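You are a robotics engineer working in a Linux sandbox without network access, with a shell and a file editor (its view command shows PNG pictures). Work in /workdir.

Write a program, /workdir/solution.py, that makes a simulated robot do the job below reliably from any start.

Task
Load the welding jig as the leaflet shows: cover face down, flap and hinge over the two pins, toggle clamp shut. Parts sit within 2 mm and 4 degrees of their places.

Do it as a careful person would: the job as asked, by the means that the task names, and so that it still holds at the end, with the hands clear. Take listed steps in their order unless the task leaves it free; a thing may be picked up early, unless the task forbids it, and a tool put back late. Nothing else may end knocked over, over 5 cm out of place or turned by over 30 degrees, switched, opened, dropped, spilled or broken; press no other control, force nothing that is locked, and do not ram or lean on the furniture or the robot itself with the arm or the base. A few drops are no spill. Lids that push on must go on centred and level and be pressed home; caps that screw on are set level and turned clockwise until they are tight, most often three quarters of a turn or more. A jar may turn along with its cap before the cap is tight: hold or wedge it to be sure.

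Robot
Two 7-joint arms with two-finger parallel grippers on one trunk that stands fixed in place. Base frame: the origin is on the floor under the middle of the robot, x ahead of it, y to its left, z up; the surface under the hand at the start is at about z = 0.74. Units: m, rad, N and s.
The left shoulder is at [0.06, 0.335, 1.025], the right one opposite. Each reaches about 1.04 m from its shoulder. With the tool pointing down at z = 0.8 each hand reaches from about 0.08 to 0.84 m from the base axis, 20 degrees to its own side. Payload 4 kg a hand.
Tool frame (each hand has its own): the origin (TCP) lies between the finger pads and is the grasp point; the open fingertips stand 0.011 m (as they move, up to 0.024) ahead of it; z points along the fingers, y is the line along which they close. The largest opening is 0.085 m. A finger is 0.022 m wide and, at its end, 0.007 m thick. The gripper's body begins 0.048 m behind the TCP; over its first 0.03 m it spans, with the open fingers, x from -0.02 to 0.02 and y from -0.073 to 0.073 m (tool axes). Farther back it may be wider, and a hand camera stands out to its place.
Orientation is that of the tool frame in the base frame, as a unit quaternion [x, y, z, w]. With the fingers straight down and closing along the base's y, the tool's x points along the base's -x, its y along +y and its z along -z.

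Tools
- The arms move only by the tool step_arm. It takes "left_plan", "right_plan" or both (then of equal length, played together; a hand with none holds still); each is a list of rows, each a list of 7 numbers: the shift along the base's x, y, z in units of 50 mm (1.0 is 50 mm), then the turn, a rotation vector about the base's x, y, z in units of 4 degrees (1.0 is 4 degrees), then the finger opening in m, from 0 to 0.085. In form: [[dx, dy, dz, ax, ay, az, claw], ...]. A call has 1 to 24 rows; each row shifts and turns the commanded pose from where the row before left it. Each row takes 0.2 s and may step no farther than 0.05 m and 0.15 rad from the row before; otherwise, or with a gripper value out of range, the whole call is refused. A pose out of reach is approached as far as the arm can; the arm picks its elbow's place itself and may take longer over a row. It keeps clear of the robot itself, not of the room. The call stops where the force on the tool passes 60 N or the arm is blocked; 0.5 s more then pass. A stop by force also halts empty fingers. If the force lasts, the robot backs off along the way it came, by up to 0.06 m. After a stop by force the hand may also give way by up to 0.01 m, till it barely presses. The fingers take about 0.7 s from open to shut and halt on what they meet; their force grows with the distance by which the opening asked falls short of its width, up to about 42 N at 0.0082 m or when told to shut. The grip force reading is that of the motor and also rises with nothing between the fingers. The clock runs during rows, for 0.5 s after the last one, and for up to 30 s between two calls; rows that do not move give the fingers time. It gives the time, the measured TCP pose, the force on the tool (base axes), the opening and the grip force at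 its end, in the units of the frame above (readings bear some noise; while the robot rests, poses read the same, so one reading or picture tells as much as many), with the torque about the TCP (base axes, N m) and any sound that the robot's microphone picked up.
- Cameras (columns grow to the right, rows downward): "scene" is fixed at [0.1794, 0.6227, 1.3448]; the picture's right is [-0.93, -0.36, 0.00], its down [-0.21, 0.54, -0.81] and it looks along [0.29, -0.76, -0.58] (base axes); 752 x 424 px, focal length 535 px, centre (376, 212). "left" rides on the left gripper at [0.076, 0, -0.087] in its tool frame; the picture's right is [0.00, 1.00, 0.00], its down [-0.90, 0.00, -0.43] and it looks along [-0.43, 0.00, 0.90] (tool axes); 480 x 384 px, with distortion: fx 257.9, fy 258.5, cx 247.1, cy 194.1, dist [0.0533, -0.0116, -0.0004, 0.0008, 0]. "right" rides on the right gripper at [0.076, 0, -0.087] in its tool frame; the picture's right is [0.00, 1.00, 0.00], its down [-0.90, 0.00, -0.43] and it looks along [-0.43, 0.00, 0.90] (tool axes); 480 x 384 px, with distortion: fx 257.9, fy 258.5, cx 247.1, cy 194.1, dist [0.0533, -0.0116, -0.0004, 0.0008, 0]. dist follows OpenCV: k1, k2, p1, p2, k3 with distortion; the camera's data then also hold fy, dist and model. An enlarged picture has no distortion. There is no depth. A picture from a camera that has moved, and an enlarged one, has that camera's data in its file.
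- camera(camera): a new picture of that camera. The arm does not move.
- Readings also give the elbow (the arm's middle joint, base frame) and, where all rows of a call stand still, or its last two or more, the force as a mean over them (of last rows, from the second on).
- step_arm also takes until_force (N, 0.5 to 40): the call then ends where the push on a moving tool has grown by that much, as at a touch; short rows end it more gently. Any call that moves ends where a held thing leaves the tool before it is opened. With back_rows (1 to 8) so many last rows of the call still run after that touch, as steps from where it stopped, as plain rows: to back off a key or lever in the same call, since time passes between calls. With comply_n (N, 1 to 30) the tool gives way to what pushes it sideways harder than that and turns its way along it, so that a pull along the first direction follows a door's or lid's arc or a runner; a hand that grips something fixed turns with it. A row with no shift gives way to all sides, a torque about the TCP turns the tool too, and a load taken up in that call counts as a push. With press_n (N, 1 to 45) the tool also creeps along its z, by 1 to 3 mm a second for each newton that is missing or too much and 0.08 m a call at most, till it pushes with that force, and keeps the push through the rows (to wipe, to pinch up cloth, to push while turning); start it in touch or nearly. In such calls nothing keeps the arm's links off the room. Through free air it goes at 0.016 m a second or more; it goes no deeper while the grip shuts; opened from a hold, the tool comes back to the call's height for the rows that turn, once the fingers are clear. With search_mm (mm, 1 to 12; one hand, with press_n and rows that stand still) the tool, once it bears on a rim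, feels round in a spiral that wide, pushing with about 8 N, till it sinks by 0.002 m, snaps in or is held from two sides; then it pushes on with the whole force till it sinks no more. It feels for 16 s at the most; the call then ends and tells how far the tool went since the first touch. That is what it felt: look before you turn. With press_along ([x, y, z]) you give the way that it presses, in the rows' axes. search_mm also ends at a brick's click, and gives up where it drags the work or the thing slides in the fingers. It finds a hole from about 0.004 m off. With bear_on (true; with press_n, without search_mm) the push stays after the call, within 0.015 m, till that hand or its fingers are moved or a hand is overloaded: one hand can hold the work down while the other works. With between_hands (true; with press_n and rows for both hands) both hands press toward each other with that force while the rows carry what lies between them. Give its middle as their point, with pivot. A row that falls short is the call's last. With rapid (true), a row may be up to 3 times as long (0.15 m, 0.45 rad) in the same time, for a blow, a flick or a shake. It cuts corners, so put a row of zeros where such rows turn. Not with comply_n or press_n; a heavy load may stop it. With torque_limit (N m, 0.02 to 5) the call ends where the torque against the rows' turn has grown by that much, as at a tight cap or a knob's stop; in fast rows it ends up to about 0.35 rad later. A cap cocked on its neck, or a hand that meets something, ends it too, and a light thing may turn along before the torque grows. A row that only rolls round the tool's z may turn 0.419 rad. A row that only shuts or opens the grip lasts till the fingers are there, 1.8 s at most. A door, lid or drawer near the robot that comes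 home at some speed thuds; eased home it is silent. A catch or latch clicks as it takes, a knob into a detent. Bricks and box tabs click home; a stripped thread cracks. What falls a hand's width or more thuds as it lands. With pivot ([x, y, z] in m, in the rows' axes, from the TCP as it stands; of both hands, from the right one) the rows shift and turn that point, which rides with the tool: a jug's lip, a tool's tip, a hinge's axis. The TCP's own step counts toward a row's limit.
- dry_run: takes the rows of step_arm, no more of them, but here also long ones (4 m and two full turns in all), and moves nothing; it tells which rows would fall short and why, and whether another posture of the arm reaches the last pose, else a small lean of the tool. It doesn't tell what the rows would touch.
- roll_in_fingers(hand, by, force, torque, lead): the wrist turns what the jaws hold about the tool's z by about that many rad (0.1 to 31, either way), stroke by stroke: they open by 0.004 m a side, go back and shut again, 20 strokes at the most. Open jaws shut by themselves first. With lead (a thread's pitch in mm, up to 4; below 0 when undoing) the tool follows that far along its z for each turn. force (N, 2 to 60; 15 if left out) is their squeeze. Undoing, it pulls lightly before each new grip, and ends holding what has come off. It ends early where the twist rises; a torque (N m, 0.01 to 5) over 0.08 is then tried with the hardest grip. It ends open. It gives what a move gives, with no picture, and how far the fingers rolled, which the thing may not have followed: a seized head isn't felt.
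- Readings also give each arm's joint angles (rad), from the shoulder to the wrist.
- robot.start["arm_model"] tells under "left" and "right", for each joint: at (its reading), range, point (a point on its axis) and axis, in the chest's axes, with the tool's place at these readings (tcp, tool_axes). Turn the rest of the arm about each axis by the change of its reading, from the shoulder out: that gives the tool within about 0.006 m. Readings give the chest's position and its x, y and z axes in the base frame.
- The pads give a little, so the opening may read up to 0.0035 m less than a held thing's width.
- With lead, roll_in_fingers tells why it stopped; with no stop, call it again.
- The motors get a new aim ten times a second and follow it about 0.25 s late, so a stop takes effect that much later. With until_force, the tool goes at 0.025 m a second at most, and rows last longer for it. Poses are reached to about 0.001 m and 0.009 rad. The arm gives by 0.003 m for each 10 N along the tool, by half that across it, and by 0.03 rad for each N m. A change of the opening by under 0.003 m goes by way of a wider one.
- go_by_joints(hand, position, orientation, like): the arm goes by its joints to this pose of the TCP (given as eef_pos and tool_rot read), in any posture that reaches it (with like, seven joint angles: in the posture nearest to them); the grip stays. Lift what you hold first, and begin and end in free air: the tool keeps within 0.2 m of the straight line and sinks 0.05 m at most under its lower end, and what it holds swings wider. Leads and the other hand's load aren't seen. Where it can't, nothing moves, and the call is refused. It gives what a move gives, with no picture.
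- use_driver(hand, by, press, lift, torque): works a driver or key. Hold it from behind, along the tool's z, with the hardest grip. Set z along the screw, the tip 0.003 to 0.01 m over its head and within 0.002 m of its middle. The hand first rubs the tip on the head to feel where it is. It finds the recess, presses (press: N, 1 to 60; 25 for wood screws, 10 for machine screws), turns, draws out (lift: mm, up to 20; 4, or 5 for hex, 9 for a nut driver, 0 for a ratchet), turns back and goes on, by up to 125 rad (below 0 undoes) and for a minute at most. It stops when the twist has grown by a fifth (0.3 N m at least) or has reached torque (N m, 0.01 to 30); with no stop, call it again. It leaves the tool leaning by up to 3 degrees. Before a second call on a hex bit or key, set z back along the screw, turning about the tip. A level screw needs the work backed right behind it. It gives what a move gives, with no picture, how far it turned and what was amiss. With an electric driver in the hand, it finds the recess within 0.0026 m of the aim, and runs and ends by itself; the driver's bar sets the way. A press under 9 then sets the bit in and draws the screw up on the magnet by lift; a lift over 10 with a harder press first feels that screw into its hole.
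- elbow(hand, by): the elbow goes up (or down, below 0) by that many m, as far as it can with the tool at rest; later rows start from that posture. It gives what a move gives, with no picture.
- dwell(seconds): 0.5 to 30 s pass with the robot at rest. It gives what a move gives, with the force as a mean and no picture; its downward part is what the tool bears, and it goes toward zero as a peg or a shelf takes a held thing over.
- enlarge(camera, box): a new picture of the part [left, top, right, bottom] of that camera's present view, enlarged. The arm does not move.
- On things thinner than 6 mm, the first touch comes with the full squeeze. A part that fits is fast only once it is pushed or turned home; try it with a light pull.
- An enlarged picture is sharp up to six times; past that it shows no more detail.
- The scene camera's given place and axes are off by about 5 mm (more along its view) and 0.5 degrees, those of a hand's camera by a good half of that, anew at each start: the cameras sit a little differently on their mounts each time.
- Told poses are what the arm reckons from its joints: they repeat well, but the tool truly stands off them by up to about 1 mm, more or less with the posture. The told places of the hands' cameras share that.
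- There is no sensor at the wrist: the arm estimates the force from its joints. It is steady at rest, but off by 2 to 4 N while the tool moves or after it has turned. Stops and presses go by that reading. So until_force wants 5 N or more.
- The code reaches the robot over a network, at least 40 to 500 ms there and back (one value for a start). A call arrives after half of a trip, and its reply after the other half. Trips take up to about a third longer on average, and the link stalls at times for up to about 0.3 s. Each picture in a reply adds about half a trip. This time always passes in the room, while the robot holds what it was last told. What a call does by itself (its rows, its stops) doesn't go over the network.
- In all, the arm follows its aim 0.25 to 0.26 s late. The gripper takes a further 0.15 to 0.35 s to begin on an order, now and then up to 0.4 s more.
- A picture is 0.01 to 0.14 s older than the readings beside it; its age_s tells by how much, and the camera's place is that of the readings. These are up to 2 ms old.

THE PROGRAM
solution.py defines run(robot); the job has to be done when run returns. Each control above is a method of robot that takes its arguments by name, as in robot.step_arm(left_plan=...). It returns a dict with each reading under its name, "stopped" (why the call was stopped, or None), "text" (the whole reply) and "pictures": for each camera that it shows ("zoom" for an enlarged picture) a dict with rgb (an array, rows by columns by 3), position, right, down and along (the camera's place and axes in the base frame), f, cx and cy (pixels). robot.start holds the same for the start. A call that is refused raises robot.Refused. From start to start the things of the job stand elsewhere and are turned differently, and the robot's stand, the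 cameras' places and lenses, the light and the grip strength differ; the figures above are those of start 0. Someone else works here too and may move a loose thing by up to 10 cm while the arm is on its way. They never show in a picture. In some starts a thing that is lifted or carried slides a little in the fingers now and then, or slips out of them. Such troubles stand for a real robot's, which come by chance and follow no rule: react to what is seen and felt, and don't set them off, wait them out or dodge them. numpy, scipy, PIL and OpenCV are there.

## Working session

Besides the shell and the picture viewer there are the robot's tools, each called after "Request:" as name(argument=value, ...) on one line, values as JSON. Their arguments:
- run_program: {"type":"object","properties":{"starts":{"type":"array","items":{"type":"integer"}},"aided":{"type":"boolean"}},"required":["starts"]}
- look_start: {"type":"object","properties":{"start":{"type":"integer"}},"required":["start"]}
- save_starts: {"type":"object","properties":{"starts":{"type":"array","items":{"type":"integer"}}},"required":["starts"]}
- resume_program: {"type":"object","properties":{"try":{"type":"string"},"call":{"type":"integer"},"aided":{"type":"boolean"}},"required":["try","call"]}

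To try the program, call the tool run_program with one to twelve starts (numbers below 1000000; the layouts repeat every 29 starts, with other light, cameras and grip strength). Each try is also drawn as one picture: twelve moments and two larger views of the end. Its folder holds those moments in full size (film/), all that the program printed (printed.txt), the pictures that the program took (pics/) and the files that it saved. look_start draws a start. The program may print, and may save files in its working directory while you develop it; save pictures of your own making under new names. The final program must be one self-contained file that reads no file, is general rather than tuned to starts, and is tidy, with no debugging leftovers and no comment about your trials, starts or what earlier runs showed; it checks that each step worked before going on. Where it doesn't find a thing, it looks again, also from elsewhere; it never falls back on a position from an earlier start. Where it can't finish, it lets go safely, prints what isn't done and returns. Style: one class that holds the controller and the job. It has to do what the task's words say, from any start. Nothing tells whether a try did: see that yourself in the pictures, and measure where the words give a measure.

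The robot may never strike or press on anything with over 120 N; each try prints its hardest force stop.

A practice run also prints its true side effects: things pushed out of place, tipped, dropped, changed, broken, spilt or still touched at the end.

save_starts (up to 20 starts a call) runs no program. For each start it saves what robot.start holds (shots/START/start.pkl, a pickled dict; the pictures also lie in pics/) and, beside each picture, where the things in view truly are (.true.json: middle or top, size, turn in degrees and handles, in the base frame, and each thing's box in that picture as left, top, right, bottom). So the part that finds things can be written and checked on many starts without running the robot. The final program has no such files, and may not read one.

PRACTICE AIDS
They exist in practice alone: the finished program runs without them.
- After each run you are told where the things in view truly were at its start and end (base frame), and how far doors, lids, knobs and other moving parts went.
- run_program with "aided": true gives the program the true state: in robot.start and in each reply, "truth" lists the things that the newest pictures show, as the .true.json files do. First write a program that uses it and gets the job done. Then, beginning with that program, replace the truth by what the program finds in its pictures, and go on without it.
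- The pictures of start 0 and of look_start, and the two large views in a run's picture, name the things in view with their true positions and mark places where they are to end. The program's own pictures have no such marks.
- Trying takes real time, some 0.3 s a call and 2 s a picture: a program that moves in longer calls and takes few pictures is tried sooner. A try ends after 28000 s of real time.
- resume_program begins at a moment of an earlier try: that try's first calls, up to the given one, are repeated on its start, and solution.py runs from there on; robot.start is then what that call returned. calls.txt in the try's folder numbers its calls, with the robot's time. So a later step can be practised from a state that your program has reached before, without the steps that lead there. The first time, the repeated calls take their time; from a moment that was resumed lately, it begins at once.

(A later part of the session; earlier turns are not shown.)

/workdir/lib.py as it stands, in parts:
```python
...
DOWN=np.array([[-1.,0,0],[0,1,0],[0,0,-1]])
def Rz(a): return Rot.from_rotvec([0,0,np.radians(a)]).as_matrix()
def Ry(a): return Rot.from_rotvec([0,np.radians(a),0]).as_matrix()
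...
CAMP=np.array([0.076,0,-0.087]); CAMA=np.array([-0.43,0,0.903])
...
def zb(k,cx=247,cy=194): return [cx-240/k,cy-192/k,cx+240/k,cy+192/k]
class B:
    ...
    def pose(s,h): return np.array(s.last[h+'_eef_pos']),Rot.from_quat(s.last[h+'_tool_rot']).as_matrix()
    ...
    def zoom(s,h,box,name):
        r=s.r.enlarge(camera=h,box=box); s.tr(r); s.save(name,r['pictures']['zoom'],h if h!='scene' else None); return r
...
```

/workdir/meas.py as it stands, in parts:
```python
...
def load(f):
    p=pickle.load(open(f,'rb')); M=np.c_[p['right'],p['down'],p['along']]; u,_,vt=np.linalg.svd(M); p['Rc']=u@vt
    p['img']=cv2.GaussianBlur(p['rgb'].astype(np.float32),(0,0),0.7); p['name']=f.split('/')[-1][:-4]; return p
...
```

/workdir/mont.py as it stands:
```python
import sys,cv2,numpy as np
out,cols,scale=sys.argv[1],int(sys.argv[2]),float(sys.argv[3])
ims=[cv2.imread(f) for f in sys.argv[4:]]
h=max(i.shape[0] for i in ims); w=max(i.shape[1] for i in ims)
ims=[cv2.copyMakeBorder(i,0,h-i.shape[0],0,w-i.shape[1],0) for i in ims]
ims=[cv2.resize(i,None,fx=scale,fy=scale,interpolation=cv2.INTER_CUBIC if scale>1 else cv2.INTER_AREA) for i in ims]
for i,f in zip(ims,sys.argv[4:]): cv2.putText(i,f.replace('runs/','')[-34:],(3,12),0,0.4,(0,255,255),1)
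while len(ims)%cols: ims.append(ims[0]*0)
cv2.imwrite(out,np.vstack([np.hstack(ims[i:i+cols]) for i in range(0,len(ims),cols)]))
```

Request:
run_program(starts=[30], aided=true)

```text
start 30: the program ran to its end; ended at 3 s after 2 calls; force stops 0; side effects: none; picture: runs/009_start30/film.png
truly, at the start (base frame, m): pressed cover middle [0.431, 0.165, 0.764], turned 90.0 degrees; tabbed flap middle [0.376, -0.227, 0.763], turned 7.0 degrees; flat hinge middle [0.481, -0.215, 0.759], turned -90.0 degrees; water tube middle [0.513, -0.415, 0.783], turned -90.0 degrees; copper shank middle [0.589, -0.415, 0.783], turned -90.0 degrees; leaflet middle [0.719, 0.104, 0.873], turned -73.0 degrees; electrode cap middle [0.501, -0.505, 0.752], turned -90.0 degrees; toggle clamp middle [0.391, -0.115, 0.829], turned to 95.0 degrees (shut 0.0, open 95.0); leaflet middle [0.84, -0.57, 0.873], turned -90.0 degrees
truly, at the end (base frame, m): pressed cover middle [0.431, 0.165, 0.764], turned 90.0 degrees; tabbed flap middle [0.376, -0.227, 0.763], turned 7.0 degrees; flat hinge middle [0.481, -0.215, 0.759], turned -90.0 degrees; water tube middle [0.513, -0.415, 0.783], turned -90.0 degrees; copper shank middle [0.589, -0.415, 0.783], turned -90.0 degrees; electrode cap middle [0.501, -0.505, 0.752], turned -90.0 degrees; toggle clamp middle [0.391, -0.115, 0.829], turned to 95.0 degrees (shut 0.0, open 95.0); leaflet middle [0.719, 0.104, 0.873], turned -73.0 degrees; leaflet middle [0.84, -0.57, 0.873], turned -90.0 degrees
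truly, parts that move: toggle clamp turns from 0 (shut) to 95 (open) degrees: 95 at the start, 95 to 95 on the way, 95 at the end
{'stopped': None, 'text': 'left hand would fall short: row 10, 11, 12 (row 10: joint 6, 7 at its end (1 is at the shoulder); short by 0.025 m and 0.14 rad; another posture of the arm reaches the last pose)', 'left hand would fall short': 'row 10, 11, 12 (row 10: joint 6, 7 at its end (1 is at the shoulder); short by 0.025 m and 0.14 rad; another posture of the arm reaches the last pose)', 'pictures': {}}
l to [ 420.  370. 1050.] err [ 27.2 -67.2 -14. ] [-0.16 -0.16 22.84] F [0.4, 1.1, 1.2] w 0.0852 0.1 []
['time: 3.0', 'left_eef_pos: [0.4472, 0.3028, 1.036]', 'left_tool_rot: [0.553, 0.833, 0.0, 0.002]', 'left_wrist_force: [0.4, 1.1, 1.2]', 'left_torque: [-0.1, -0.2, -0.11]', 'left_width: 0.0852', 'left_finger_force: 0.1', 'left_joint angles: [-0.623, 1.168, -2.133, 1.637, 1.077, 2.049, 3.06]', 'left_elbow: [0.3641, 0.567, 1.195]', 'left hand out of reach, approached as far as the arm can: row 10 (row 10: joint 6, 7 at its end (1 is at the shoulder); short by 0.025 m and 0.14 rad)', "left joints allow a turn about the tool's z of: [0.0, -6.283]"]
```

```bash
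cd /workdir; python3 -c "
import pickle,glob,numpy as np
for s in range(29):
    d=pickle.load(open(f'shots/{s}/start.pkl','rb'))
    print(s,np.round(d['left_joint angles'],1),np.round(d['right_joint angles'],1), np.round(d['left_tool_rot'],1)[:2],np.round(d['right_tool_rot'],1)[:2])
for n in 'C0 C1 C2 C3 C4 S0'.split():
    p=pickle.load(open(f'runs/008_start30/{n}.pkl','rb')); print(n,p['tcp'],np.degrees(np.arctan2(-p['R'][1,0],-p['R'][0,0])))
"
```

```text
0 [ 0.1  0.3 -0.6  1.3  0.2  1.5  2.5] [-0.2  0.3 -0.8  1.5  0.2  1.4  2.5] [0. 1.] [-0.  1.]
1 [ 0.2  0.3 -0.4  1.4  0.1  1.5  2.5] [-0.7  0.7 -1.2  1.5  0.6  1.4  2.6] [0. 1.] [0. 1.]
2 [ 0.3  0.4 -0.4  1.4  0.1  1.4  2.5] [-0.5  0.6 -1.1  1.5  0.5  1.4  2.5] [0. 1.] [0. 1.]
3 [-0.1  0.6 -0.7  1.3  0.4  1.4  2.5] [-0.7  0.6 -1.4  1.5  0.6  1.6  2.5] [-0.  1.] [0. 1.]
4 [ 0.1  0.3 -0.5  1.4  0.2  1.5  2.5] [-0.4  0.6 -1.1  1.4  0.5  1.4  2.4] [0. 1.] [0. 1.]
5 [-0.1  0.6 -0.9  1.4  0.5  1.3  2.4] [-0.7  0.3 -1.3  1.5  0.3  1.5  2.5] [0. 1.] [-0.  1.]
6 [ 0.1  0.4 -0.6  1.4  0.2  1.4  2.4] [-0.6  0.6 -1.3  1.5  0.6  1.5  2.4] [-0.  1.] [0. 1.]
7 [ 0.1  0.6 -0.6  1.3  0.3  1.4  2.5] [-0.8  0.5 -1.4  1.5  0.5  1.6  2.6] [0. 1.] [-0.  1.]
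8 [ 0.2  0.3 -0.5  1.4  0.1  1.4  2.5] [-0.5  0.5 -1.2  1.4  0.5  1.5  2.5] [0. 1.] [0. 1.]
9 [ 0.9  0.3  0.1  1.4 -0.   1.4  2.4] [ 0.5  0.4  0.9  1.6 -0.3  1.3 -2.7] [0. 1.] [0. 1.]
10 [ 0.4  0.6 -0.4  0.9  0.2  1.7  2.5] [ 0.4  0.2  0.9  1.7 -0.1  1.4 -2.6] [0. 1.] [0. 1.]
11 [-0.1  0.3 -0.6  1.5  0.2  1.4  2.6] [-0.3  0.5 -0.9  1.4  0.4  1.4  2.5] [0. 1.] [0. 1.]
12 [-0.1  0.5 -0.7  1.4  0.4  1.4  2.5] [ 0.5  0.7  1.2  1.4 -0.6  1.5 -2.4] [0. 1.] [0. 1.]
13 [-0.1  0.3 -0.5  1.4  0.2  1.4  2.8] [ 0.   0.6 -0.6  1.3  0.3  1.4  2.5] [-0.  1.] [0. 1.]
14 [ 0.4  0.4 -0.3  1.2  0.1  1.6  2.5] [-0.7  0.5 -1.4  1.4  0.5  1.6  2.5] [0. 1.] [0. 1.]
15 [ 2.4 -0.8  1.4  1.5  0.8  1.8  2.2] [-0.2  0.3 -0.8  1.5  0.2  1.5  2.5] [-0.  1.] [-0.  1.]
16 [-0.3  0.4 -0.7  1.5  0.3  1.4  2.7] [-0.1  0.3 -0.8  1.5  0.2  1.4  2.5] [0. 1.] [0. 1.]
17 [-0.2  0.4 -0.7  1.5  0.3  1.3  2.7] [-0.1  0.6 -0.8  1.4  0.4  1.3  2.5] [-0.  1.] [-0.  1.]
18 [-0.   0.4 -0.7  1.5  0.3  1.4  2.4] [-0.7  0.7 -1.2  1.4  0.6  1.5  2.6] [-0.  1.] [0. 1.]
19 [-0.2  0.6 -0.8  1.4  0.4  1.4  2.5] [-0.5  0.6 -1.2  1.5  0.5  1.4  2.4] [-0.  1.] [0. 1.]
20 [-0.6  0.5 -1.2  1.5  0.4  1.5  2.6] [-0.2  0.6 -0.9  1.4  0.4  1.4  2.5] [0. 1.] [0. 1.]
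21 [-0.1  0.5 -0.7  1.4  0.3  1.3  2.6] [-0.7  0.5 -1.3  1.4  0.5  1.6  2.5] [0. 1.] [0. 1.]
22 [ 0.7  0.8  0.1  0.6 -0.   1.7  2.5] [-0.2  0.5  0.6  1.3 -0.2  1.4 -2.4] [0. 1.] [0. 1.]
23 [ 0.6  0.3 -0.1  1.5  0.   1.3  2.4] [-0.   0.6  0.7  1.3 -0.4  1.4 -2.4] [0. 1.] [-0.  1.]
24 [ 0.3  0.4 -0.4  1.3  0.2  1.5  2.5] [-0.4  0.6 -1.   1.5  0.5  1.3  2.5] [-0.  1.] [-0.  1.]
25 [ 2.4 -0.8  1.4  1.5  0.8  1.7  2.2] [-0.3  0.5 -1.   1.4  0.4  1.4  2.5] [-0.  1.] [0. 1.]
26 [ 0.4  0.4 -0.3  1.3  0.1  1.4  2.5] [-0.7  0.6 -1.3  1.6  0.5  1.5  2.5] [0. 1.] [0. 1.]
27 [ 0.3  0.4 -0.4  1.3  0.1  1.5  2.5] [-0.8  0.6 -1.5  1.5  0.6  1.6  2.5] [0. 1.] [0. 1.]
28 [-0.1  0.5 -0.6  1.4  0.3  1.4  2.6] [-0.6  0.6 -1.3  1.5  0.6  1.5  2.4] [0. 1.] [0. 1.]
C0 [ 0.4101 -0.0394  1.0261] 0.11459163542044565
C1 [ 0.4102 -0.0414  1.0255] -14.363868114802264
C2 [ 0.4097 -0.0424  1.025 ] -14.363742852682035
C3 [ 0.4095 -0.0426  0.9052] -14.363742852682035
C4 [ 0.4096 -0.0445  0.9051] -21.56338354743932
S0 [ 0.4082 -0.0537  0.9092] -23.65154688458536
```

```bash
cd /workdir
cat lib.py > solution.py; cat >> solution.py <<'EOF'
def run(robot):
    b=B(robot)
    import io,contextlib
    log=open('log.txt','w')
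    def quiet(f,*a,**k):
        with contextlib.redirect_stdout(log): f(*a,**k); print(b.last[a[0]+'_joint angles'],b.last[a[0]+'_elbow'])
        h=a[0]; e=np.linalg.norm(b.pose(h)[0]-b.cmd[h][0])
        if e>0.003 or b.last['stopped'] or 'out of reach' in b.last['text']: print('short',h,b.cmd[h][0],e,b.last['stopped']); b.cmd[h]=b.pose(h)
    def M(h,p,yaw,tilt=0): quiet(b.move,h,p,Rz(yaw)@Ry(tilt)@DOWN)
    def V(h,t,yaw,tilt,z):
        R=Rz(yaw)@Ry(tilt)@DOWN; a=R@CAMA; d=(t[2]-z-(R@CAMP)[2])/a[2]
        M(h,np.array(t)-R@(CAMP+CAMA*d),yaw,tilt); return d
    piv=np.array(b.T['clamp']['pivot']); J=np.array([piv[0]+0.04,piv[1]+0.088,0.756])
    print(b.last['left_joint angles'],b.last['right_joint angles'],file=log)
    for h,s in (('left',1),('right',-1)):
        p=np.array([0.38,J[1]+0.36*s,1.05]); R=Rz(90*s)@DOWN
        try: b.last=robot.go_by_joints(hand=h,position=list(map(float,p)),orientation=list(map(float,Rot.from_matrix(R).as_quat())),like=[-0.5,0.4,-0.7,1.6,0.3,1.3,1.4])
        except robot.Refused as e: print(e); return
        print(b.last['text'],file=log); b.cmd[h]=(p,R)
    for i,(z,yaw,k) in enumerate([(0.27,0,1),(0.27,-90,1),(0.27,-180,1),(0.15,-180,1),(0.15,-90,1)]):
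        M('right',J+[-0.02,-0.03,z],yaw); b.zoom('right',[0,0,480,384],'C%d'%i)
    M('right',J+[-0.05,-0.26,0.25],-90,10); b.zoom('right',[40,0,440,320],'S0')
    for n in ('flap','hinge'):
        t=np.array(b.T[n]['centre'])
        for i,(yaw,tilt) in enumerate([(-90,20),(-170,-5)][::1 if n=='flap' else -1]):
            d=V('right',t,yaw,tilt,0.91); b.zoom('right',zb(d*384/258/0.13),n+str(i))
    M('right',[0.40,J[1]-0.33,1.0],-90)
    t=np.array(b.T['cover']['centre'])
    for i,(yaw,tilt) in enumerate([(100,-5),(180,15)]):
        d=V('left',t,yaw,tilt,0.95); b.zoom('left',zb(d*384/258/0.29),'cover'+str(i))
    for i,z in enumerate([0.25,0.15]):
        M('left',J+[-0.02,0.02,z],180); b.zoom('left',[0,0,480,384],'L%d'%i)
    log.close()
EOF
```

```text
(no output)
```

Request:
run_program(starts=[30,25,22], aided=true)

```text
start 30: the program ran to its end; ended at 58 s after 31 calls; force stops 0; side effects: none; picture: runs/010_start30/film.png
truly, at the start (base frame, m): pressed cover middle [0.431, 0.165, 0.764], turned 90.0 degrees; tabbed flap middle [0.376, -0.227, 0.763], turned 7.0 degrees; flat hinge middle [0.481, -0.215, 0.759], turned -90.0 degrees; water tube middle [0.513, -0.415, 0.783], turned -90.0 degrees; copper shank middle [0.589, -0.415, 0.783], turned -90.0 degrees; leaflet middle [0.719, 0.104, 0.873], turned -73.0 degrees; electrode cap middle [0.501, -0.505, 0.752], turned -90.0 degrees; toggle clamp middle [0.391, -0.115, 0.829], turned to 95.0 degrees (shut 0.0, open 95.0); leaflet middle [0.84, -0.57, 0.873], turned -90.0 degrees
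truly, at the end (base frame, m): pressed cover middle [0.431, 0.165, 0.764], turned 90.0 degrees; tabbed flap middle [0.376, -0.227, 0.763], turned 7.0 degrees; flat hinge middle [0.481, -0.215, 0.759], turned -90.0 degrees; toggle clamp middle [0.391, -0.115, 0.829], turned to 95.0 degrees (shut 0.0, open 95.0); water tube middle [0.513, -0.415, 0.783], turned -90.0 degrees; copper shank middle [0.589, -0.415, 0.783], turned -90.0 degrees; electrode cap middle [0.501, -0.505, 0.752], turned -90.0 degrees; leaflet middle [0.719, 0.104, 0.873], turned -73.0 degrees
truly, parts that move: toggle clamp turns from 0 (shut) to 95 (open) degrees: 95 at the start, 95 to 95 on the way, 95 at the end

start 25: the program ran to its end; ended at 60 s after 31 calls; force stops 0; side effects: none; picture: runs/010_start25/film.png
truly, at the start (base frame, m): pressed cover middle [0.531, 0.265, 0.764], turned 90.0 degrees; tabbed flap middle [0.372, -0.105, 0.748], turned -19.0 degrees; flat hinge middle [0.581, -0.115, 0.759], turned -90.0 degrees; toggle clamp middle [0.491, -0.015, 0.829], turned to 95.0 degrees (shut 0.0, open 95.0); water tube middle [0.613, -0.315, 0.783], turned -90.0 degrees; copper shank middle [0.689, -0.315, 0.783], turned -90.0 degrees; electrode cap middle [0.601, -0.405, 0.752], turned -90.0 degrees; leaflet middle [0.807, 0.142, 0.873], turned -89.0 degrees
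truly, at the end (base frame, m): pressed cover middle [0.531, 0.265, 0.764], turned 90.0 degrees; tabbed flap middle [0.372, -0.105, 0.748], turned -19.0 degrees; flat hinge middle [0.581, -0.115, 0.759], turned -90.0 degrees; toggle clamp middle [0.491, -0.015, 0.829], turned to 95.0 degrees (shut 0.0, open 95.0); leaflet middle [0.807, 0.142, 0.873], turned -89.0 degrees; water tube middle [0.613, -0.315, 0.783], turned -90.0 degrees; electrode cap middle [0.601, -0.405, 0.752], turned -90.0 degrees; copper shank middle [0.689, -0.315, 0.783], turned -90.0 degrees
truly, parts that move: toggle clamp turns from 0 (shut) to 95 (open) degrees: 95 at the start, 95 to 95 on the way, 95 at the end

start 22: the program ran to its end; ended at 67 s after 31 calls; force stops 0; side effects: none; picture: runs/010_start22/film.png
truly, at the start (base frame, m): pressed cover middle [0.431, 0.065, 0.764], turned 90.0 degrees; tabbed flap middle [0.369, -0.335, 0.764], turned 86.0 degrees; flat hinge middle [0.481, -0.315, 0.759], turned -90.0 degrees; water tube middle [0.513, -0.515, 0.783], turned -90.0 degrees; electrode cap middle [0.501, -0.605, 0.752], turned -90.0 degrees; copper shank middle [0.589, -0.515, 0.783], turned -90.0 degrees; leaflet middle [0.727, -0.126, 0.873], turned -97.0 degrees; toggle clamp middle [0.391, -0.215, 0.829], turned to 95.0 degrees (shut 0.0, open 95.0); leaflet middle [0.84, -0.67, 0.873], turned -90.0 degrees
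truly, at the end (base frame, m): pressed cover middle [0.431, 0.065, 0.764], turned 90.0 degrees; tabbed flap middle [0.369, -0.335, 0.764], turned 86.0 degrees; flat hinge middle [0.481, -0.315, 0.759], turned -90.0 degrees; toggle clamp middle [0.391, -0.215, 0.829], turned to 95.0 degrees (shut 0.0, open 95.0); water tube middle [0.513, -0.515, 0.783], turned -90.0 degrees; copper shank middle [0.589, -0.515, 0.783], turned -90.0 degrees; electrode cap middle [0.501, -0.605, 0.752], turned -90.0 degrees; leaflet middle [0.727, -0.126, 0.873], turned -97.0 degrees
truly, parts that move: toggle clamp turns from 0 (shut) to 95 (open) degrees: 95 at the start, 95 to 95 on the way, 95 at the end
```

```bash
cd /workdir/runs; for s in 25 22; do grep -E '^\[|^time' 010_start$s/log.txt; done; cd 010_start22; python3 ../../mont.py ../../v/a.png 5 0.75 C?.png S0.png flap?.png hinge?.png cover?.png L?.png
```

```text
[2.409, -0.801, 1.405, 1.534, 0.799, 1.714, 2.21] [-0.321, 0.522, -0.963, 1.4, 0.426, 1.44, 2.508]
time: 9.2
time: 13.6
[0.4, 0.88, -0.951, 0.82, 0.681, 1.681, 2.1] [0.359, -0.2119, 1.2969]
[0.476, 0.812, -0.66, 0.82, 0.459, 1.623, 0.632] [0.332, -0.1971, 1.317]
[0.574, 0.761, -0.353, 0.833, 0.236, 1.58, -0.833] [0.3052, -0.178, 1.3308]
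[0.541, 0.827, -0.365, 1.107, 0.276, 1.253, -0.88] [0.3271, -0.176, 1.311]
[0.407, 0.895, -0.707, 1.105, 0.555, 1.318, 0.517] [0.3621, -0.207, 1.2911]
[-0.389, 0.513, -0.984, 1.573, 0.291, 1.19, 0.962] [0.2438, -0.4142, 1.3941]
[-0.468, 0.487, -1.059, 2.091, 0.197, 0.632, 0.922] [0.2271, -0.424, 1.3989]
[0.279, 0.539, -0.398, 1.651, 0.185, 1.073, -0.553] [0.267, -0.2768, 1.3871]
[0.248, 0.937, -0.312, 0.853, 0.229, 1.464, -0.307] [0.389, -0.2519, 1.276]
[-0.286, 0.829, -0.871, 1.421, 0.325, 0.997, 1.058] [0.352, -0.4241, 1.3128]
[-0.531, 0.279, -0.976, 1.824, 0.248, 1.168, 1.049] [0.1509, -0.3929, 1.431]
[-0.021, 0.644, -0.604, 1.388, 0.436, 1.285, 0.761] [0.31, 0.342, 1.3629]
[-0.049, 0.349, -0.276, 1.815, 0.215, 0.742, -0.335] [0.2021, 0.343, 1.4211]
[0.262, 0.513, -0.314, 1.33, 0.154, 1.321, -0.574] [0.2598, 0.282, 1.3921]
[0.255, 0.609, -0.314, 1.515, 0.201, 1.051, -0.614] [0.293, 0.2751, 1.371]
[0.654, 0.764, 0.059, 0.634, -0.042, 1.744, 2.524] [-0.201, 0.468, 0.555, 1.342, -0.244, 1.398, -2.393]
time: 4.7
time: 17.9
[-0.227, 0.41, -1.03, 1.623, 0.361, 1.314, 2.281] [0.216, -0.3752, 1.4129]
[0.009, 0.305, -0.642, 1.628, 0.187, 1.272, 0.885] [0.183, -0.336, 1.427]
[0.23, 0.262, -0.335, 1.637, 0.087, 1.257, -0.585] [0.165, -0.3109, 1.4321]
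[0.241, 0.407, -0.337, 1.871, 0.166, 0.89, -0.658] [0.2211, -0.2958, 1.4121]
[-0.038, 0.496, -0.75, 1.861, 0.415, 0.946, 0.668] [0.2561, -0.3439, 1.3969]
[-1.038, 0.208, -0.885, 1.862, -0.014, 1.178, 1.738] [0.095, -0.4041, 1.4381]
[-1.07, 0.428, -0.885, 2.075, -0.017, 0.864, 1.801] [0.135, -0.483, 1.4099]
[-0.251, 0.377, -0.356, 1.908, 0.164, 0.974, -0.009] [0.207, -0.3739, 1.4169]
[-0.141, 0.604, -0.318, 1.517, 0.199, 1.145, -0.047] [0.294, -0.369, 1.372]
[-0.843, 0.665, -0.927, 1.759, 0.204, 0.967, 1.485] [0.2241, -0.5258, 1.3589]
[-1.065, 0.29, -0.946, 1.805, 0.255, 1.175, 1.609] [0.1091, -0.4349, 1.429]
[0.374, 0.71, -0.71, 1.319, 0.49, 1.36, 0.297] [0.3151, 0.237, 1.347]
[0.473, 0.344, -0.335, 1.831, 0.401, 0.829, -1.026] [0.187, 0.2709, 1.422]
[0.66, 0.642, -0.421, 1.136, 0.253, 1.415, -1.042] [0.2609, 0.1821, 1.3629]
[0.658, 0.716, -0.389, 1.333, 0.278, 1.147, -1.073] [0.281, 0.1671, 1.3442]
```

View /workdir/v/a.png

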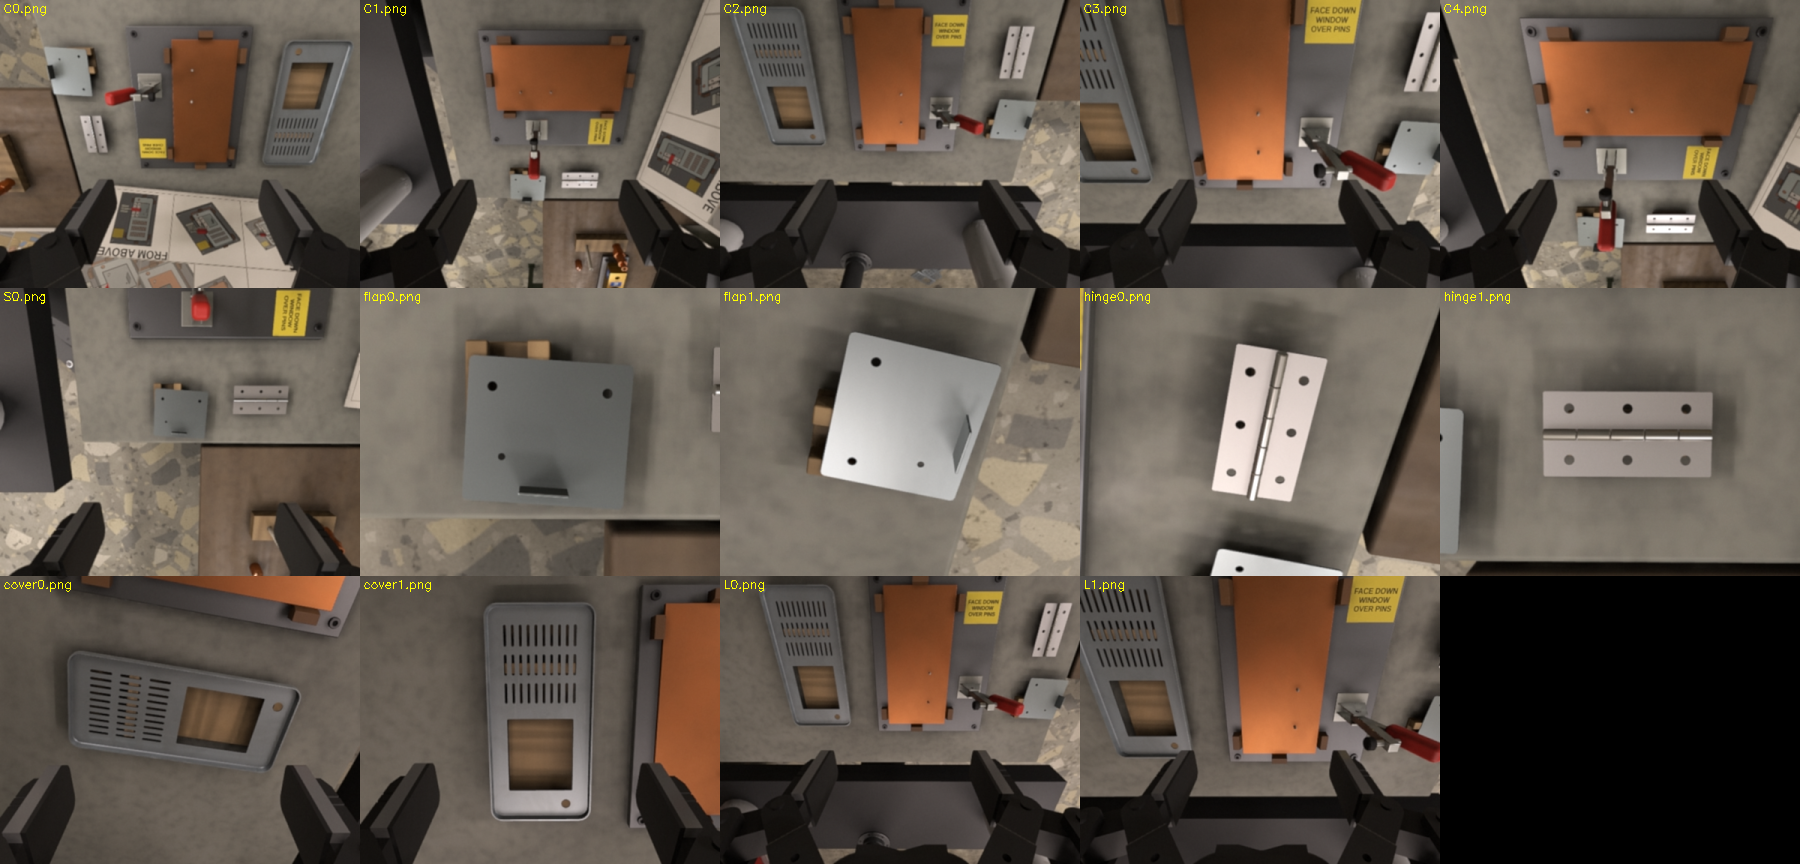

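Request:
run_program(starts=[0,2,3,4,5,6,7,8,9,10,11,12], aided=true)

```text
start 0: the program ran to its end; ended at 49 s after 31 calls; force stops 0; side effects: none; picture: runs/011_start0/film.png
truly, at the start (base frame, m): pressed cover middle [0.431, 0.165, 0.764], turned 90.0 degrees; tabbed flap middle [0.479, -0.014, 0.764], turned -167.0 degrees; flat hinge middle [0.481, -0.215, 0.759], turned -90.0 degrees; toggle clamp middle [0.391, -0.115, 0.829], turned to 95.0 degrees (shut 0.0, open 95.0); water tube middle [0.513, -0.415, 0.783], turned -90.0 degrees; copper shank middle [0.589, -0.415, 0.783], turned -90.0 degrees; leaflet middle [0.737, -0.046, 0.873], turned -86.0 degrees
truly, at the end (base frame, m): pressed cover middle [0.431, 0.165, 0.764], turned 90.0 degrees; tabbed flap middle [0.479, -0.014, 0.764], turned -167.0 degrees; flat hinge middle [0.481, -0.215, 0.759], turned -90.0 degrees; toggle clamp middle [0.391, -0.115, 0.829], turned to 95.0 degrees (shut 0.0, open 95.0); water tube middle [0.513, -0.415, 0.783], turned -90.0 degrees; copper shank middle [0.589, -0.415, 0.783], turned -90.0 degrees; electrode cap middle [0.501, -0.505, 0.752], turned -90.0 degrees; leaflet middle [0.737, -0.046, 0.873], turned -86.0 degrees
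truly, parts that move: toggle clamp turns from 0 (shut) to 95 (open) degrees: 95 at the start, 95 to 95 on the way, 95 at the end

start 2: the program ran to its end; ended at 49 s after 31 calls; force stops 0; side effects: none; picture: runs/011_start2/film.png
truly, at the start (base frame, m): pressed cover middle [0.431, 0.165, 0.764], turned 90.0 degrees; tabbed flap middle [0.342, -0.141, 0.759], turned 125.0 degrees; flat hinge middle [0.481, -0.215, 0.759], turned -90.0 degrees; toggle clamp middle [0.391, -0.115, 0.829], turned to 95.0 degrees (shut 0.0, open 95.0); water tube middle [0.513, -0.415, 0.783], turned -90.0 degrees; copper shank middle [0.589, -0.415, 0.783], turned -90.0 degrees; leaflet middle [0.717, -0.043, 0.873], turned -91.0 degrees; electrode cap middle [0.501, -0.505, 0.752], turned -90.0 degrees
truly, at the end (base frame, m): pressed cover middle [0.431, 0.165, 0.764], turned 90.0 degrees; tabbed flap middle [0.342, -0.141, 0.759], turned 125.0 degrees; flat hinge middle [0.481, -0.215, 0.759], turned -90.0 degrees; toggle clamp middle [0.391, -0.115, 0.829], turned to 95.0 degrees (shut 0.0, open 95.0); water tube middle [0.513, -0.415, 0.783], turned -90.0 degrees; copper shank middle [0.589, -0.415, 0.783], turned -90.0 degrees; leaflet middle [0.717, -0.043, 0.873], turned -91.0 degrees; electrode cap middle [0.501, -0.505, 0.752], turned -90.0 degrees
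truly, parts that move: toggle clamp turns from 0 (shut) to 95 (open) degrees: 95 at the start, 95 to 95 on the way, 95 at the end

start 3: the program ran to its end; ended at 56 s after 31 calls; force stops 0; side effects: none; picture: runs/011_start3/film.png
truly, at the start (base frame, m): pressed cover middle [0.481, 0.115, 0.764], turned 90.0 degrees; tabbed flap middle [0.444, -0.038, 0.764], turned 178.0 degrees; flat hinge middle [0.531, -0.265, 0.759], turned -90.0 degrees; toggle clamp middle [0.441, -0.165, 0.829], turned to 95.0 degrees (shut 0.0, open 95.0); leaflet middle [0.765, 0.062, 0.873], turned -107.0 degrees; water tube middle [0.563, -0.465, 0.783], turned -90.0 degrees; copper shank middle [0.639, -0.465, 0.783], turned -90.0 degrees; electrode cap middle [0.551, -0.555, 0.752], turned -90.0 degrees
truly, at the end (base frame, m): pressed cover middle [0.481, 0.115, 0.764], turned 90.0 degrees; tabbed flap middle [0.444, -0.038, 0.764], turned 178.0 degrees; flat hinge middle [0.531, -0.265, 0.759], turned -90.0 degrees; toggle clamp middle [0.441, -0.165, 0.829], turned to 95.0 degrees (shut 0.0, open 95.0); water tube middle [0.563, -0.465, 0.783], turned -90.0 degrees; leaflet middle [0.765, 0.062, 0.873], turned -107.0 degrees; electrode cap middle [0.551, -0.555, 0.752], turned -90.0 degrees; copper shank middle [0.639, -0.465, 0.783], turned -90.0 degrees
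truly, parts that move: toggle clamp turns from 0 (shut) to 95 (open) degrees: 95 at the start, 95 to 95 on the way, 95 at the end

start 4: the program ran to its end; ended at 47 s after 31 calls; force stops 0; side effects: none; picture: runs/011_start4/film.png
truly, at the start (base frame, m): pressed cover middle [0.481, 0.215, 0.764], turned 90.0 degrees; tabbed flap middle [0.343, -0.186, 0.748], turned 1.0 degrees; flat hinge middle [0.531, -0.165, 0.759], turned -90.0 degrees; toggle clamp middle [0.441, -0.065, 0.829], turned to 95.0 degrees (shut 0.0, open 95.0); water tube middle [0.563, -0.365, 0.783], turned -90.0 degrees; copper shank middle [0.639, -0.365, 0.783], turned -90.0 degrees; electrode cap middle [0.551, -0.455, 0.752], turned -90.0 degrees; leaflet middle [0.788, 0.105, 0.873], turned -94.0 degrees
truly, at the end (base frame, m): pressed cover middle [0.481, 0.215, 0.764], turned 90.0 degrees; tabbed flap middle [0.343, -0.186, 0.748], turned 1.0 degrees; flat hinge middle [0.531, -0.165, 0.759], turned -90.0 degrees; toggle clamp middle [0.441, -0.065, 0.829], turned to 95.0 degrees (shut 0.0, open 95.0); water tube middle [0.563, -0.365, 0.783], turned -90.0 degrees; leaflet middle [0.788, 0.105, 0.873], turned -94.0 degrees; electrode cap middle [0.551, -0.455, 0.752], turned -90.0 degrees; copper shank middle [0.639, -0.365, 0.783], turned -90.0 degrees
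truly, parts that move: toggle clamp turns from 0 (shut) to 95 (open) degrees: 95 at the start, 95 to 95 on the way, 95 at the end

start 5: the program ran to its end; ended at 66 s after 31 calls; force stops 0; side effects: none; picture: runs/011_start5/film.png
truly, at the start (base frame, m): pressed cover middle [0.481, 0.165, 0.764], turned 90.0 degrees; tabbed flap middle [0.38, -0.143, 0.759], turned -98.0 degrees; flat hinge middle [0.531, -0.215, 0.759], turned -90.0 degrees; toggle clamp middle [0.441, -0.115, 0.829], turned to 95.0 degrees (shut 0.0, open 95.0); leaflet middle [0.758, -0.002, 0.873], turned -96.0 degrees; water tube middle [0.563, -0.415, 0.783], turned -90.0 degrees
truly, at the end (base frame, m): pressed cover middle [0.481, 0.165, 0.764], turned 90.0 degrees; tabbed flap middle [0.38, -0.143, 0.759], turned -98.0 degrees; flat hinge middle [0.531, -0.215, 0.759], turned -90.0 degrees; toggle clamp middle [0.441, -0.115, 0.829], turned to 95.0 degrees (shut 0.0, open 95.0); water tube middle [0.563, -0.415, 0.783], turned -90.0 degrees; leaflet middle [0.758, -0.002, 0.873], turned -96.0 degrees; electrode cap middle [0.551, -0.505, 0.752], turned -90.0 degrees; copper shank middle [0.639, -0.415, 0.783], turned -90.0 degrees
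truly, parts that move: toggle clamp turns from 0 (shut) to 95 (open) degrees: 95 at the start, 95 to 95 on the way, 95 at the end

start 6: the program ran to its end; ended at 45 s after 31 calls; force stops 0; side effects: none; picture: runs/011_start6/film.png
truly, at the start (base frame, m): pressed cover middle [0.481, 0.165, 0.764], turned 90.0 degrees; tabbed flap middle [0.422, -0.184, 0.761], turned 84.0 degrees; flat hinge middle [0.531, -0.215, 0.759], turned -90.0 degrees; toggle clamp middle [0.441, -0.115, 0.829], turned to 95.0 degrees (shut 0.0, open 95.0); water tube middle [0.563, -0.415, 0.783], turned -90.0 degrees; copper shank middle [0.639, -0.415, 0.783], turned -90.0 degrees; leaflet middle [0.749, -0.017, 0.873], turned -82.0 degrees; electrode cap middle [0.551, -0.505, 0.752], turned -90.0 degrees
truly, at the end (base frame, m): pressed cover middle [0.481, 0.165, 0.764], turned 90.0 degrees; tabbed flap middle [0.422, -0.184, 0.761], turned 84.0 degrees; flat hinge middle [0.531, -0.215, 0.759], turned -90.0 degrees; toggle clamp middle [0.441, -0.115, 0.829], turned to 95.0 degrees (shut 0.0, open 95.0); water tube middle [0.563, -0.415, 0.783], turned -90.0 degrees; leaflet middle [0.749, -0.017, 0.873], turned -82.0 degrees; electrode cap middle [0.551, -0.505, 0.752], turned -90.0 degrees; copper shank middle [0.639, -0.415, 0.783], turned -90.0 degrees
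truly, parts that move: toggle clamp turns from 0 (shut) to 95 (open) degrees: 95 at the start, 95 to 95 on the way, 95 at the end

start 7: the program ran to its end; ended at 49 s after 31 calls; force stops 0; side effects: none; picture: runs/011_start7/film.png
truly, at the start (base frame, m): pressed cover middle [0.431, 0.165, 0.764], turned 90.0 degrees; tabbed flap middle [0.276, -0.172, 0.748], turned 96.0 degrees; flat hinge middle [0.481, -0.215, 0.759], turned -90.0 degrees; leaflet middle [0.679, 0.01, 0.873], turned -84.0 degrees; toggle clamp middle [0.391, -0.115, 0.829], turned to 95.0 degrees (shut 0.0, open 95.0); water tube middle [0.513, -0.415, 0.783], turned -90.0 degrees; copper shank middle [0.589, -0.415, 0.783], turned -90.0 degrees; electrode cap middle [0.501, -0.505, 0.752], turned -90.0 degrees
truly, at the end (base frame, m): pressed cover middle [0.431, 0.165, 0.764], turned 90.0 degrees; tabbed flap middle [0.276, -0.172, 0.748], turned 96.0 degrees; flat hinge middle [0.481, -0.215, 0.759], turned -90.0 degrees; toggle clamp middle [0.391, -0.115, 0.829], turned to 95.0 degrees (shut 0.0, open 95.0); water tube middle [0.513, -0.415, 0.783], turned -90.0 degrees; leaflet middle [0.679, 0.01, 0.873], turned -84.0 degrees; copper shank middle [0.589, -0.415, 0.783], turned -90.0 degrees; electrode cap middle [0.501, -0.505, 0.752], turned -90.0 degrees
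truly, parts that move: toggle clamp turns from 0 (shut) to 95 (open) degrees: 95 at the start, 95 to 95 on the way, 95 at the end

start 8: the program ran to its end; ended at 55 s after 31 calls; force stops 0; side effects: none; picture: runs/011_start8/film.png
truly, at the start (base frame, m): pressed cover middle [0.431, 0.165, 0.764], turned 90.0 degrees; tabbed flap middle [0.472, 0.007, 0.764], turned -133.0 degrees; flat hinge middle [0.481, -0.215, 0.759], turned -90.0 degrees; toggle clamp middle [0.391, -0.115, 0.829], turned to 95.0 degrees (shut 0.0, open 95.0); water tube middle [0.513, -0.415, 0.783], turned -90.0 degrees; copper shank middle [0.589, -0.415, 0.783], turned -90.0 degrees; leaflet middle [0.748, 0.033, 0.873], turned -100.0 degrees; electrode cap middle [0.501, -0.505, 0.752], turned -90.0 degrees
truly, at the end (base frame, m): pressed cover middle [0.431, 0.165, 0.764], turned 90.0 degrees; tabbed flap middle [0.472, 0.007, 0.764], turned -133.0 degrees; flat hinge middle [0.481, -0.215, 0.759], turned -90.0 degrees; toggle clamp middle [0.391, -0.115, 0.829], turned to 95.0 degrees (shut 0.0, open 95.0); water tube middle [0.513, -0.415, 0.783], turned -90.0 degrees; copper shank middle [0.589, -0.415, 0.783], turned -90.0 degrees; electrode cap middle [0.501, -0.505, 0.752], turned -90.0 degrees; leaflet middle [0.748, 0.033, 0.873], turned -100.0 degrees
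truly, parts that move: toggle clamp turns from 0 (shut) to 95 (open) degrees: 95 at the start, 95 to 95 on the way, 95 at the end

start 9: the program ran to its end; ended at 62 s after 31 calls; force stops 0; side effects: none; picture: runs/011_start9/film.png
truly, at the start (base frame, m): pressed cover middle [0.431, 0.115, 0.764], turned 90.0 degrees; tabbed flap middle [0.292, -0.24, 0.756], turned -41.0 degrees; flat hinge middle [0.481, -0.265, 0.759], turned -90.0 degrees; water tube middle [0.513, -0.465, 0.783], turned -90.0 degrees; copper shank middle [0.589, -0.465, 0.783], turned -90.0 degrees; toggle clamp middle [0.391, -0.165, 0.829], turned to 95.0 degrees (shut 0.0, open 95.0); electrode cap middle [0.501, -0.555, 0.752], turned -90.0 degrees; leaflet middle [0.678, 0.006, 0.873], turned -95.0 degrees
truly, at the end (base frame, m): pressed cover middle [0.431, 0.115, 0.764], turned 90.0 degrees; tabbed flap middle [0.292, -0.24, 0.756], turned -41.0 degrees; flat hinge middle [0.481, -0.265, 0.759], turned -90.0 degrees; toggle clamp middle [0.391, -0.165, 0.829], turned to 95.0 degrees (shut 0.0, open 95.0); water tube middle [0.513, -0.465, 0.783], turned -90.0 degrees; leaflet middle [0.678, 0.006, 0.873], turned -95.0 degrees; copper shank middle [0.589, -0.465, 0.783], turned -90.0 degrees; electrode cap middle [0.501, -0.555, 0.752], turned -90.0 degrees
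truly, parts that move: toggle clamp turns from 0 (shut) to 95 (open) degrees: 95 at the start, 95 to 95 on the way, 95 at the end

start 10: the program ran to its end; ended at 66 s after 31 calls; force stops 0; side effects: none; picture: runs/011_start10/film.png
truly, at the start (base frame, m): pressed cover middle [0.431, 0.065, 0.764], turned 90.0 degrees; tabbed flap middle [0.271, -0.272, 0.748], turned -122.0 degrees; flat hinge middle [0.481, -0.315, 0.759], turned -90.0 degrees; water tube middle [0.513, -0.515, 0.783], turned -90.0 degrees; toggle clamp middle [0.391, -0.215, 0.829], turned to 95.0 degrees (shut 0.0, open 95.0); copper shank middle [0.589, -0.515, 0.783], turned -90.0 degrees; electrode cap middle [0.501, -0.605, 0.752], turned -90.0 degrees; leaflet middle [0.723, -0.132, 0.873], turned -95.0 degrees
truly, at the end (base frame, m): pressed cover middle [0.431, 0.065, 0.764], turned 90.0 degrees; tabbed flap middle [0.271, -0.272, 0.748], turned -122.0 degrees; flat hinge middle [0.481, -0.315, 0.759], turned -90.0 degrees; toggle clamp middle [0.391, -0.215, 0.829], turned to 95.0 degrees (shut 0.0, open 95.0); water tube middle [0.513, -0.515, 0.783], turned -90.0 degrees; copper shank middle [0.589, -0.515, 0.783], turned -90.0 degrees; electrode cap middle [0.501, -0.605, 0.752], turned -90.0 degrees; leaflet middle [0.723, -0.132, 0.873], turned -95.0 degrees
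truly, parts that move: toggle clamp turns from 0 (shut) to 95 (open) degrees: 95 at the start, 95 to 95 on the way, 95 at the end

start 11: the program ran to its end; ended at 49 s after 31 calls; force stops 0; side effects: none; picture: runs/011_start11/film.png
truly, at the start (base frame, m): pressed cover middle [0.431, 0.215, 0.764], turned 90.0 degrees; tabbed flap middle [0.337, -0.102, 0.759], turned 61.0 degrees; flat hinge middle [0.481, -0.165, 0.759], turned -90.0 degrees; toggle clamp middle [0.391, -0.065, 0.829], turned to 95.0 degrees (shut 0.0, open 95.0); water tube middle [0.513, -0.365, 0.783], turned -90.0 degrees; copper shank middle [0.589, -0.365, 0.783], turned -90.0 degrees; electrode cap middle [0.501, -0.455, 0.752], turned -90.0 degrees; leaflet middle [0.739, 0.055, 0.873], turned -94.0 degrees
truly, at the end (base frame, m): pressed cover middle [0.431, 0.215, 0.764], turned 90.0 degrees; tabbed flap middle [0.337, -0.102, 0.759], turned 61.0 degrees; flat hinge middle [0.481, -0.165, 0.759], turned -90.0 degrees; toggle clamp middle [0.391, -0.065, 0.829], turned to 95.0 degrees (shut 0.0, open 95.0); water tube middle [0.513, -0.365, 0.783], turned -90.0 degrees; copper shank middle [0.589, -0.365, 0.783], turned -90.0 degrees; electrode cap middle [0.501, -0.455, 0.752], turned -90.0 degrees; leaflet middle [0.739, 0.055, 0.873], turned -94.0 degrees
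truly, parts that move: toggle clamp turns from 0 (shut) to 95 (open) degrees: 95 at the start, 95 to 95 on the way, 95 at the end

start 12: the program ran to its end; ended at 74 s after 31 calls; force stops 0; side effects: none; picture: runs/011_start12/film.png
truly, at the start (base frame, m): pressed cover middle [0.431, 0.165, 0.764], turned 90.0 degrees; tabbed flap middle [0.27, -0.189, 0.748], turned 136.0 degrees; flat hinge middle [0.481, -0.215, 0.759], turned -90.0 degrees; water tube middle [0.513, -0.415, 0.783], turned -90.0 degrees; copper shank middle [0.589, -0.415, 0.783], turned -90.0 degrees; electrode cap middle [0.501, -0.505, 0.752], turned -90.0 degrees; leaflet middle [0.744, 0.02, 0.873], turned -103.0 degrees; toggle clamp middle [0.391, -0.115, 0.829], turned to 95.0 degrees (shut 0.0, open 95.0); leaflet middle [0.84, -0.57, 0.873], turned -90.0 degrees
truly, at the end (base frame, m): pressed cover middle [0.431, 0.165, 0.764], turned 90.0 degrees; tabbed flap middle [0.27, -0.189, 0.748], turned 136.0 degrees; flat hinge middle [0.481, -0.215, 0.759], turned -90.0 degrees; toggle clamp middle [0.391, -0.115, 0.829], turned to 95.0 degrees (shut 0.0, open 95.0); water tube middle [0.513, -0.415, 0.783], turned -90.0 degrees; copper shank middle [0.589, -0.415, 0.783], turned -90.0 degrees; electrode cap middle [0.501, -0.505, 0.752], turned -90.0 degrees; leaflet middle [0.744, 0.02, 0.873], turned -103.0 degrees
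truly, parts that move: toggle clamp turns from 0 (shut) to 95 (open) degrees: 95 at the start, 95 to 95 on the way, 95 at the end
```

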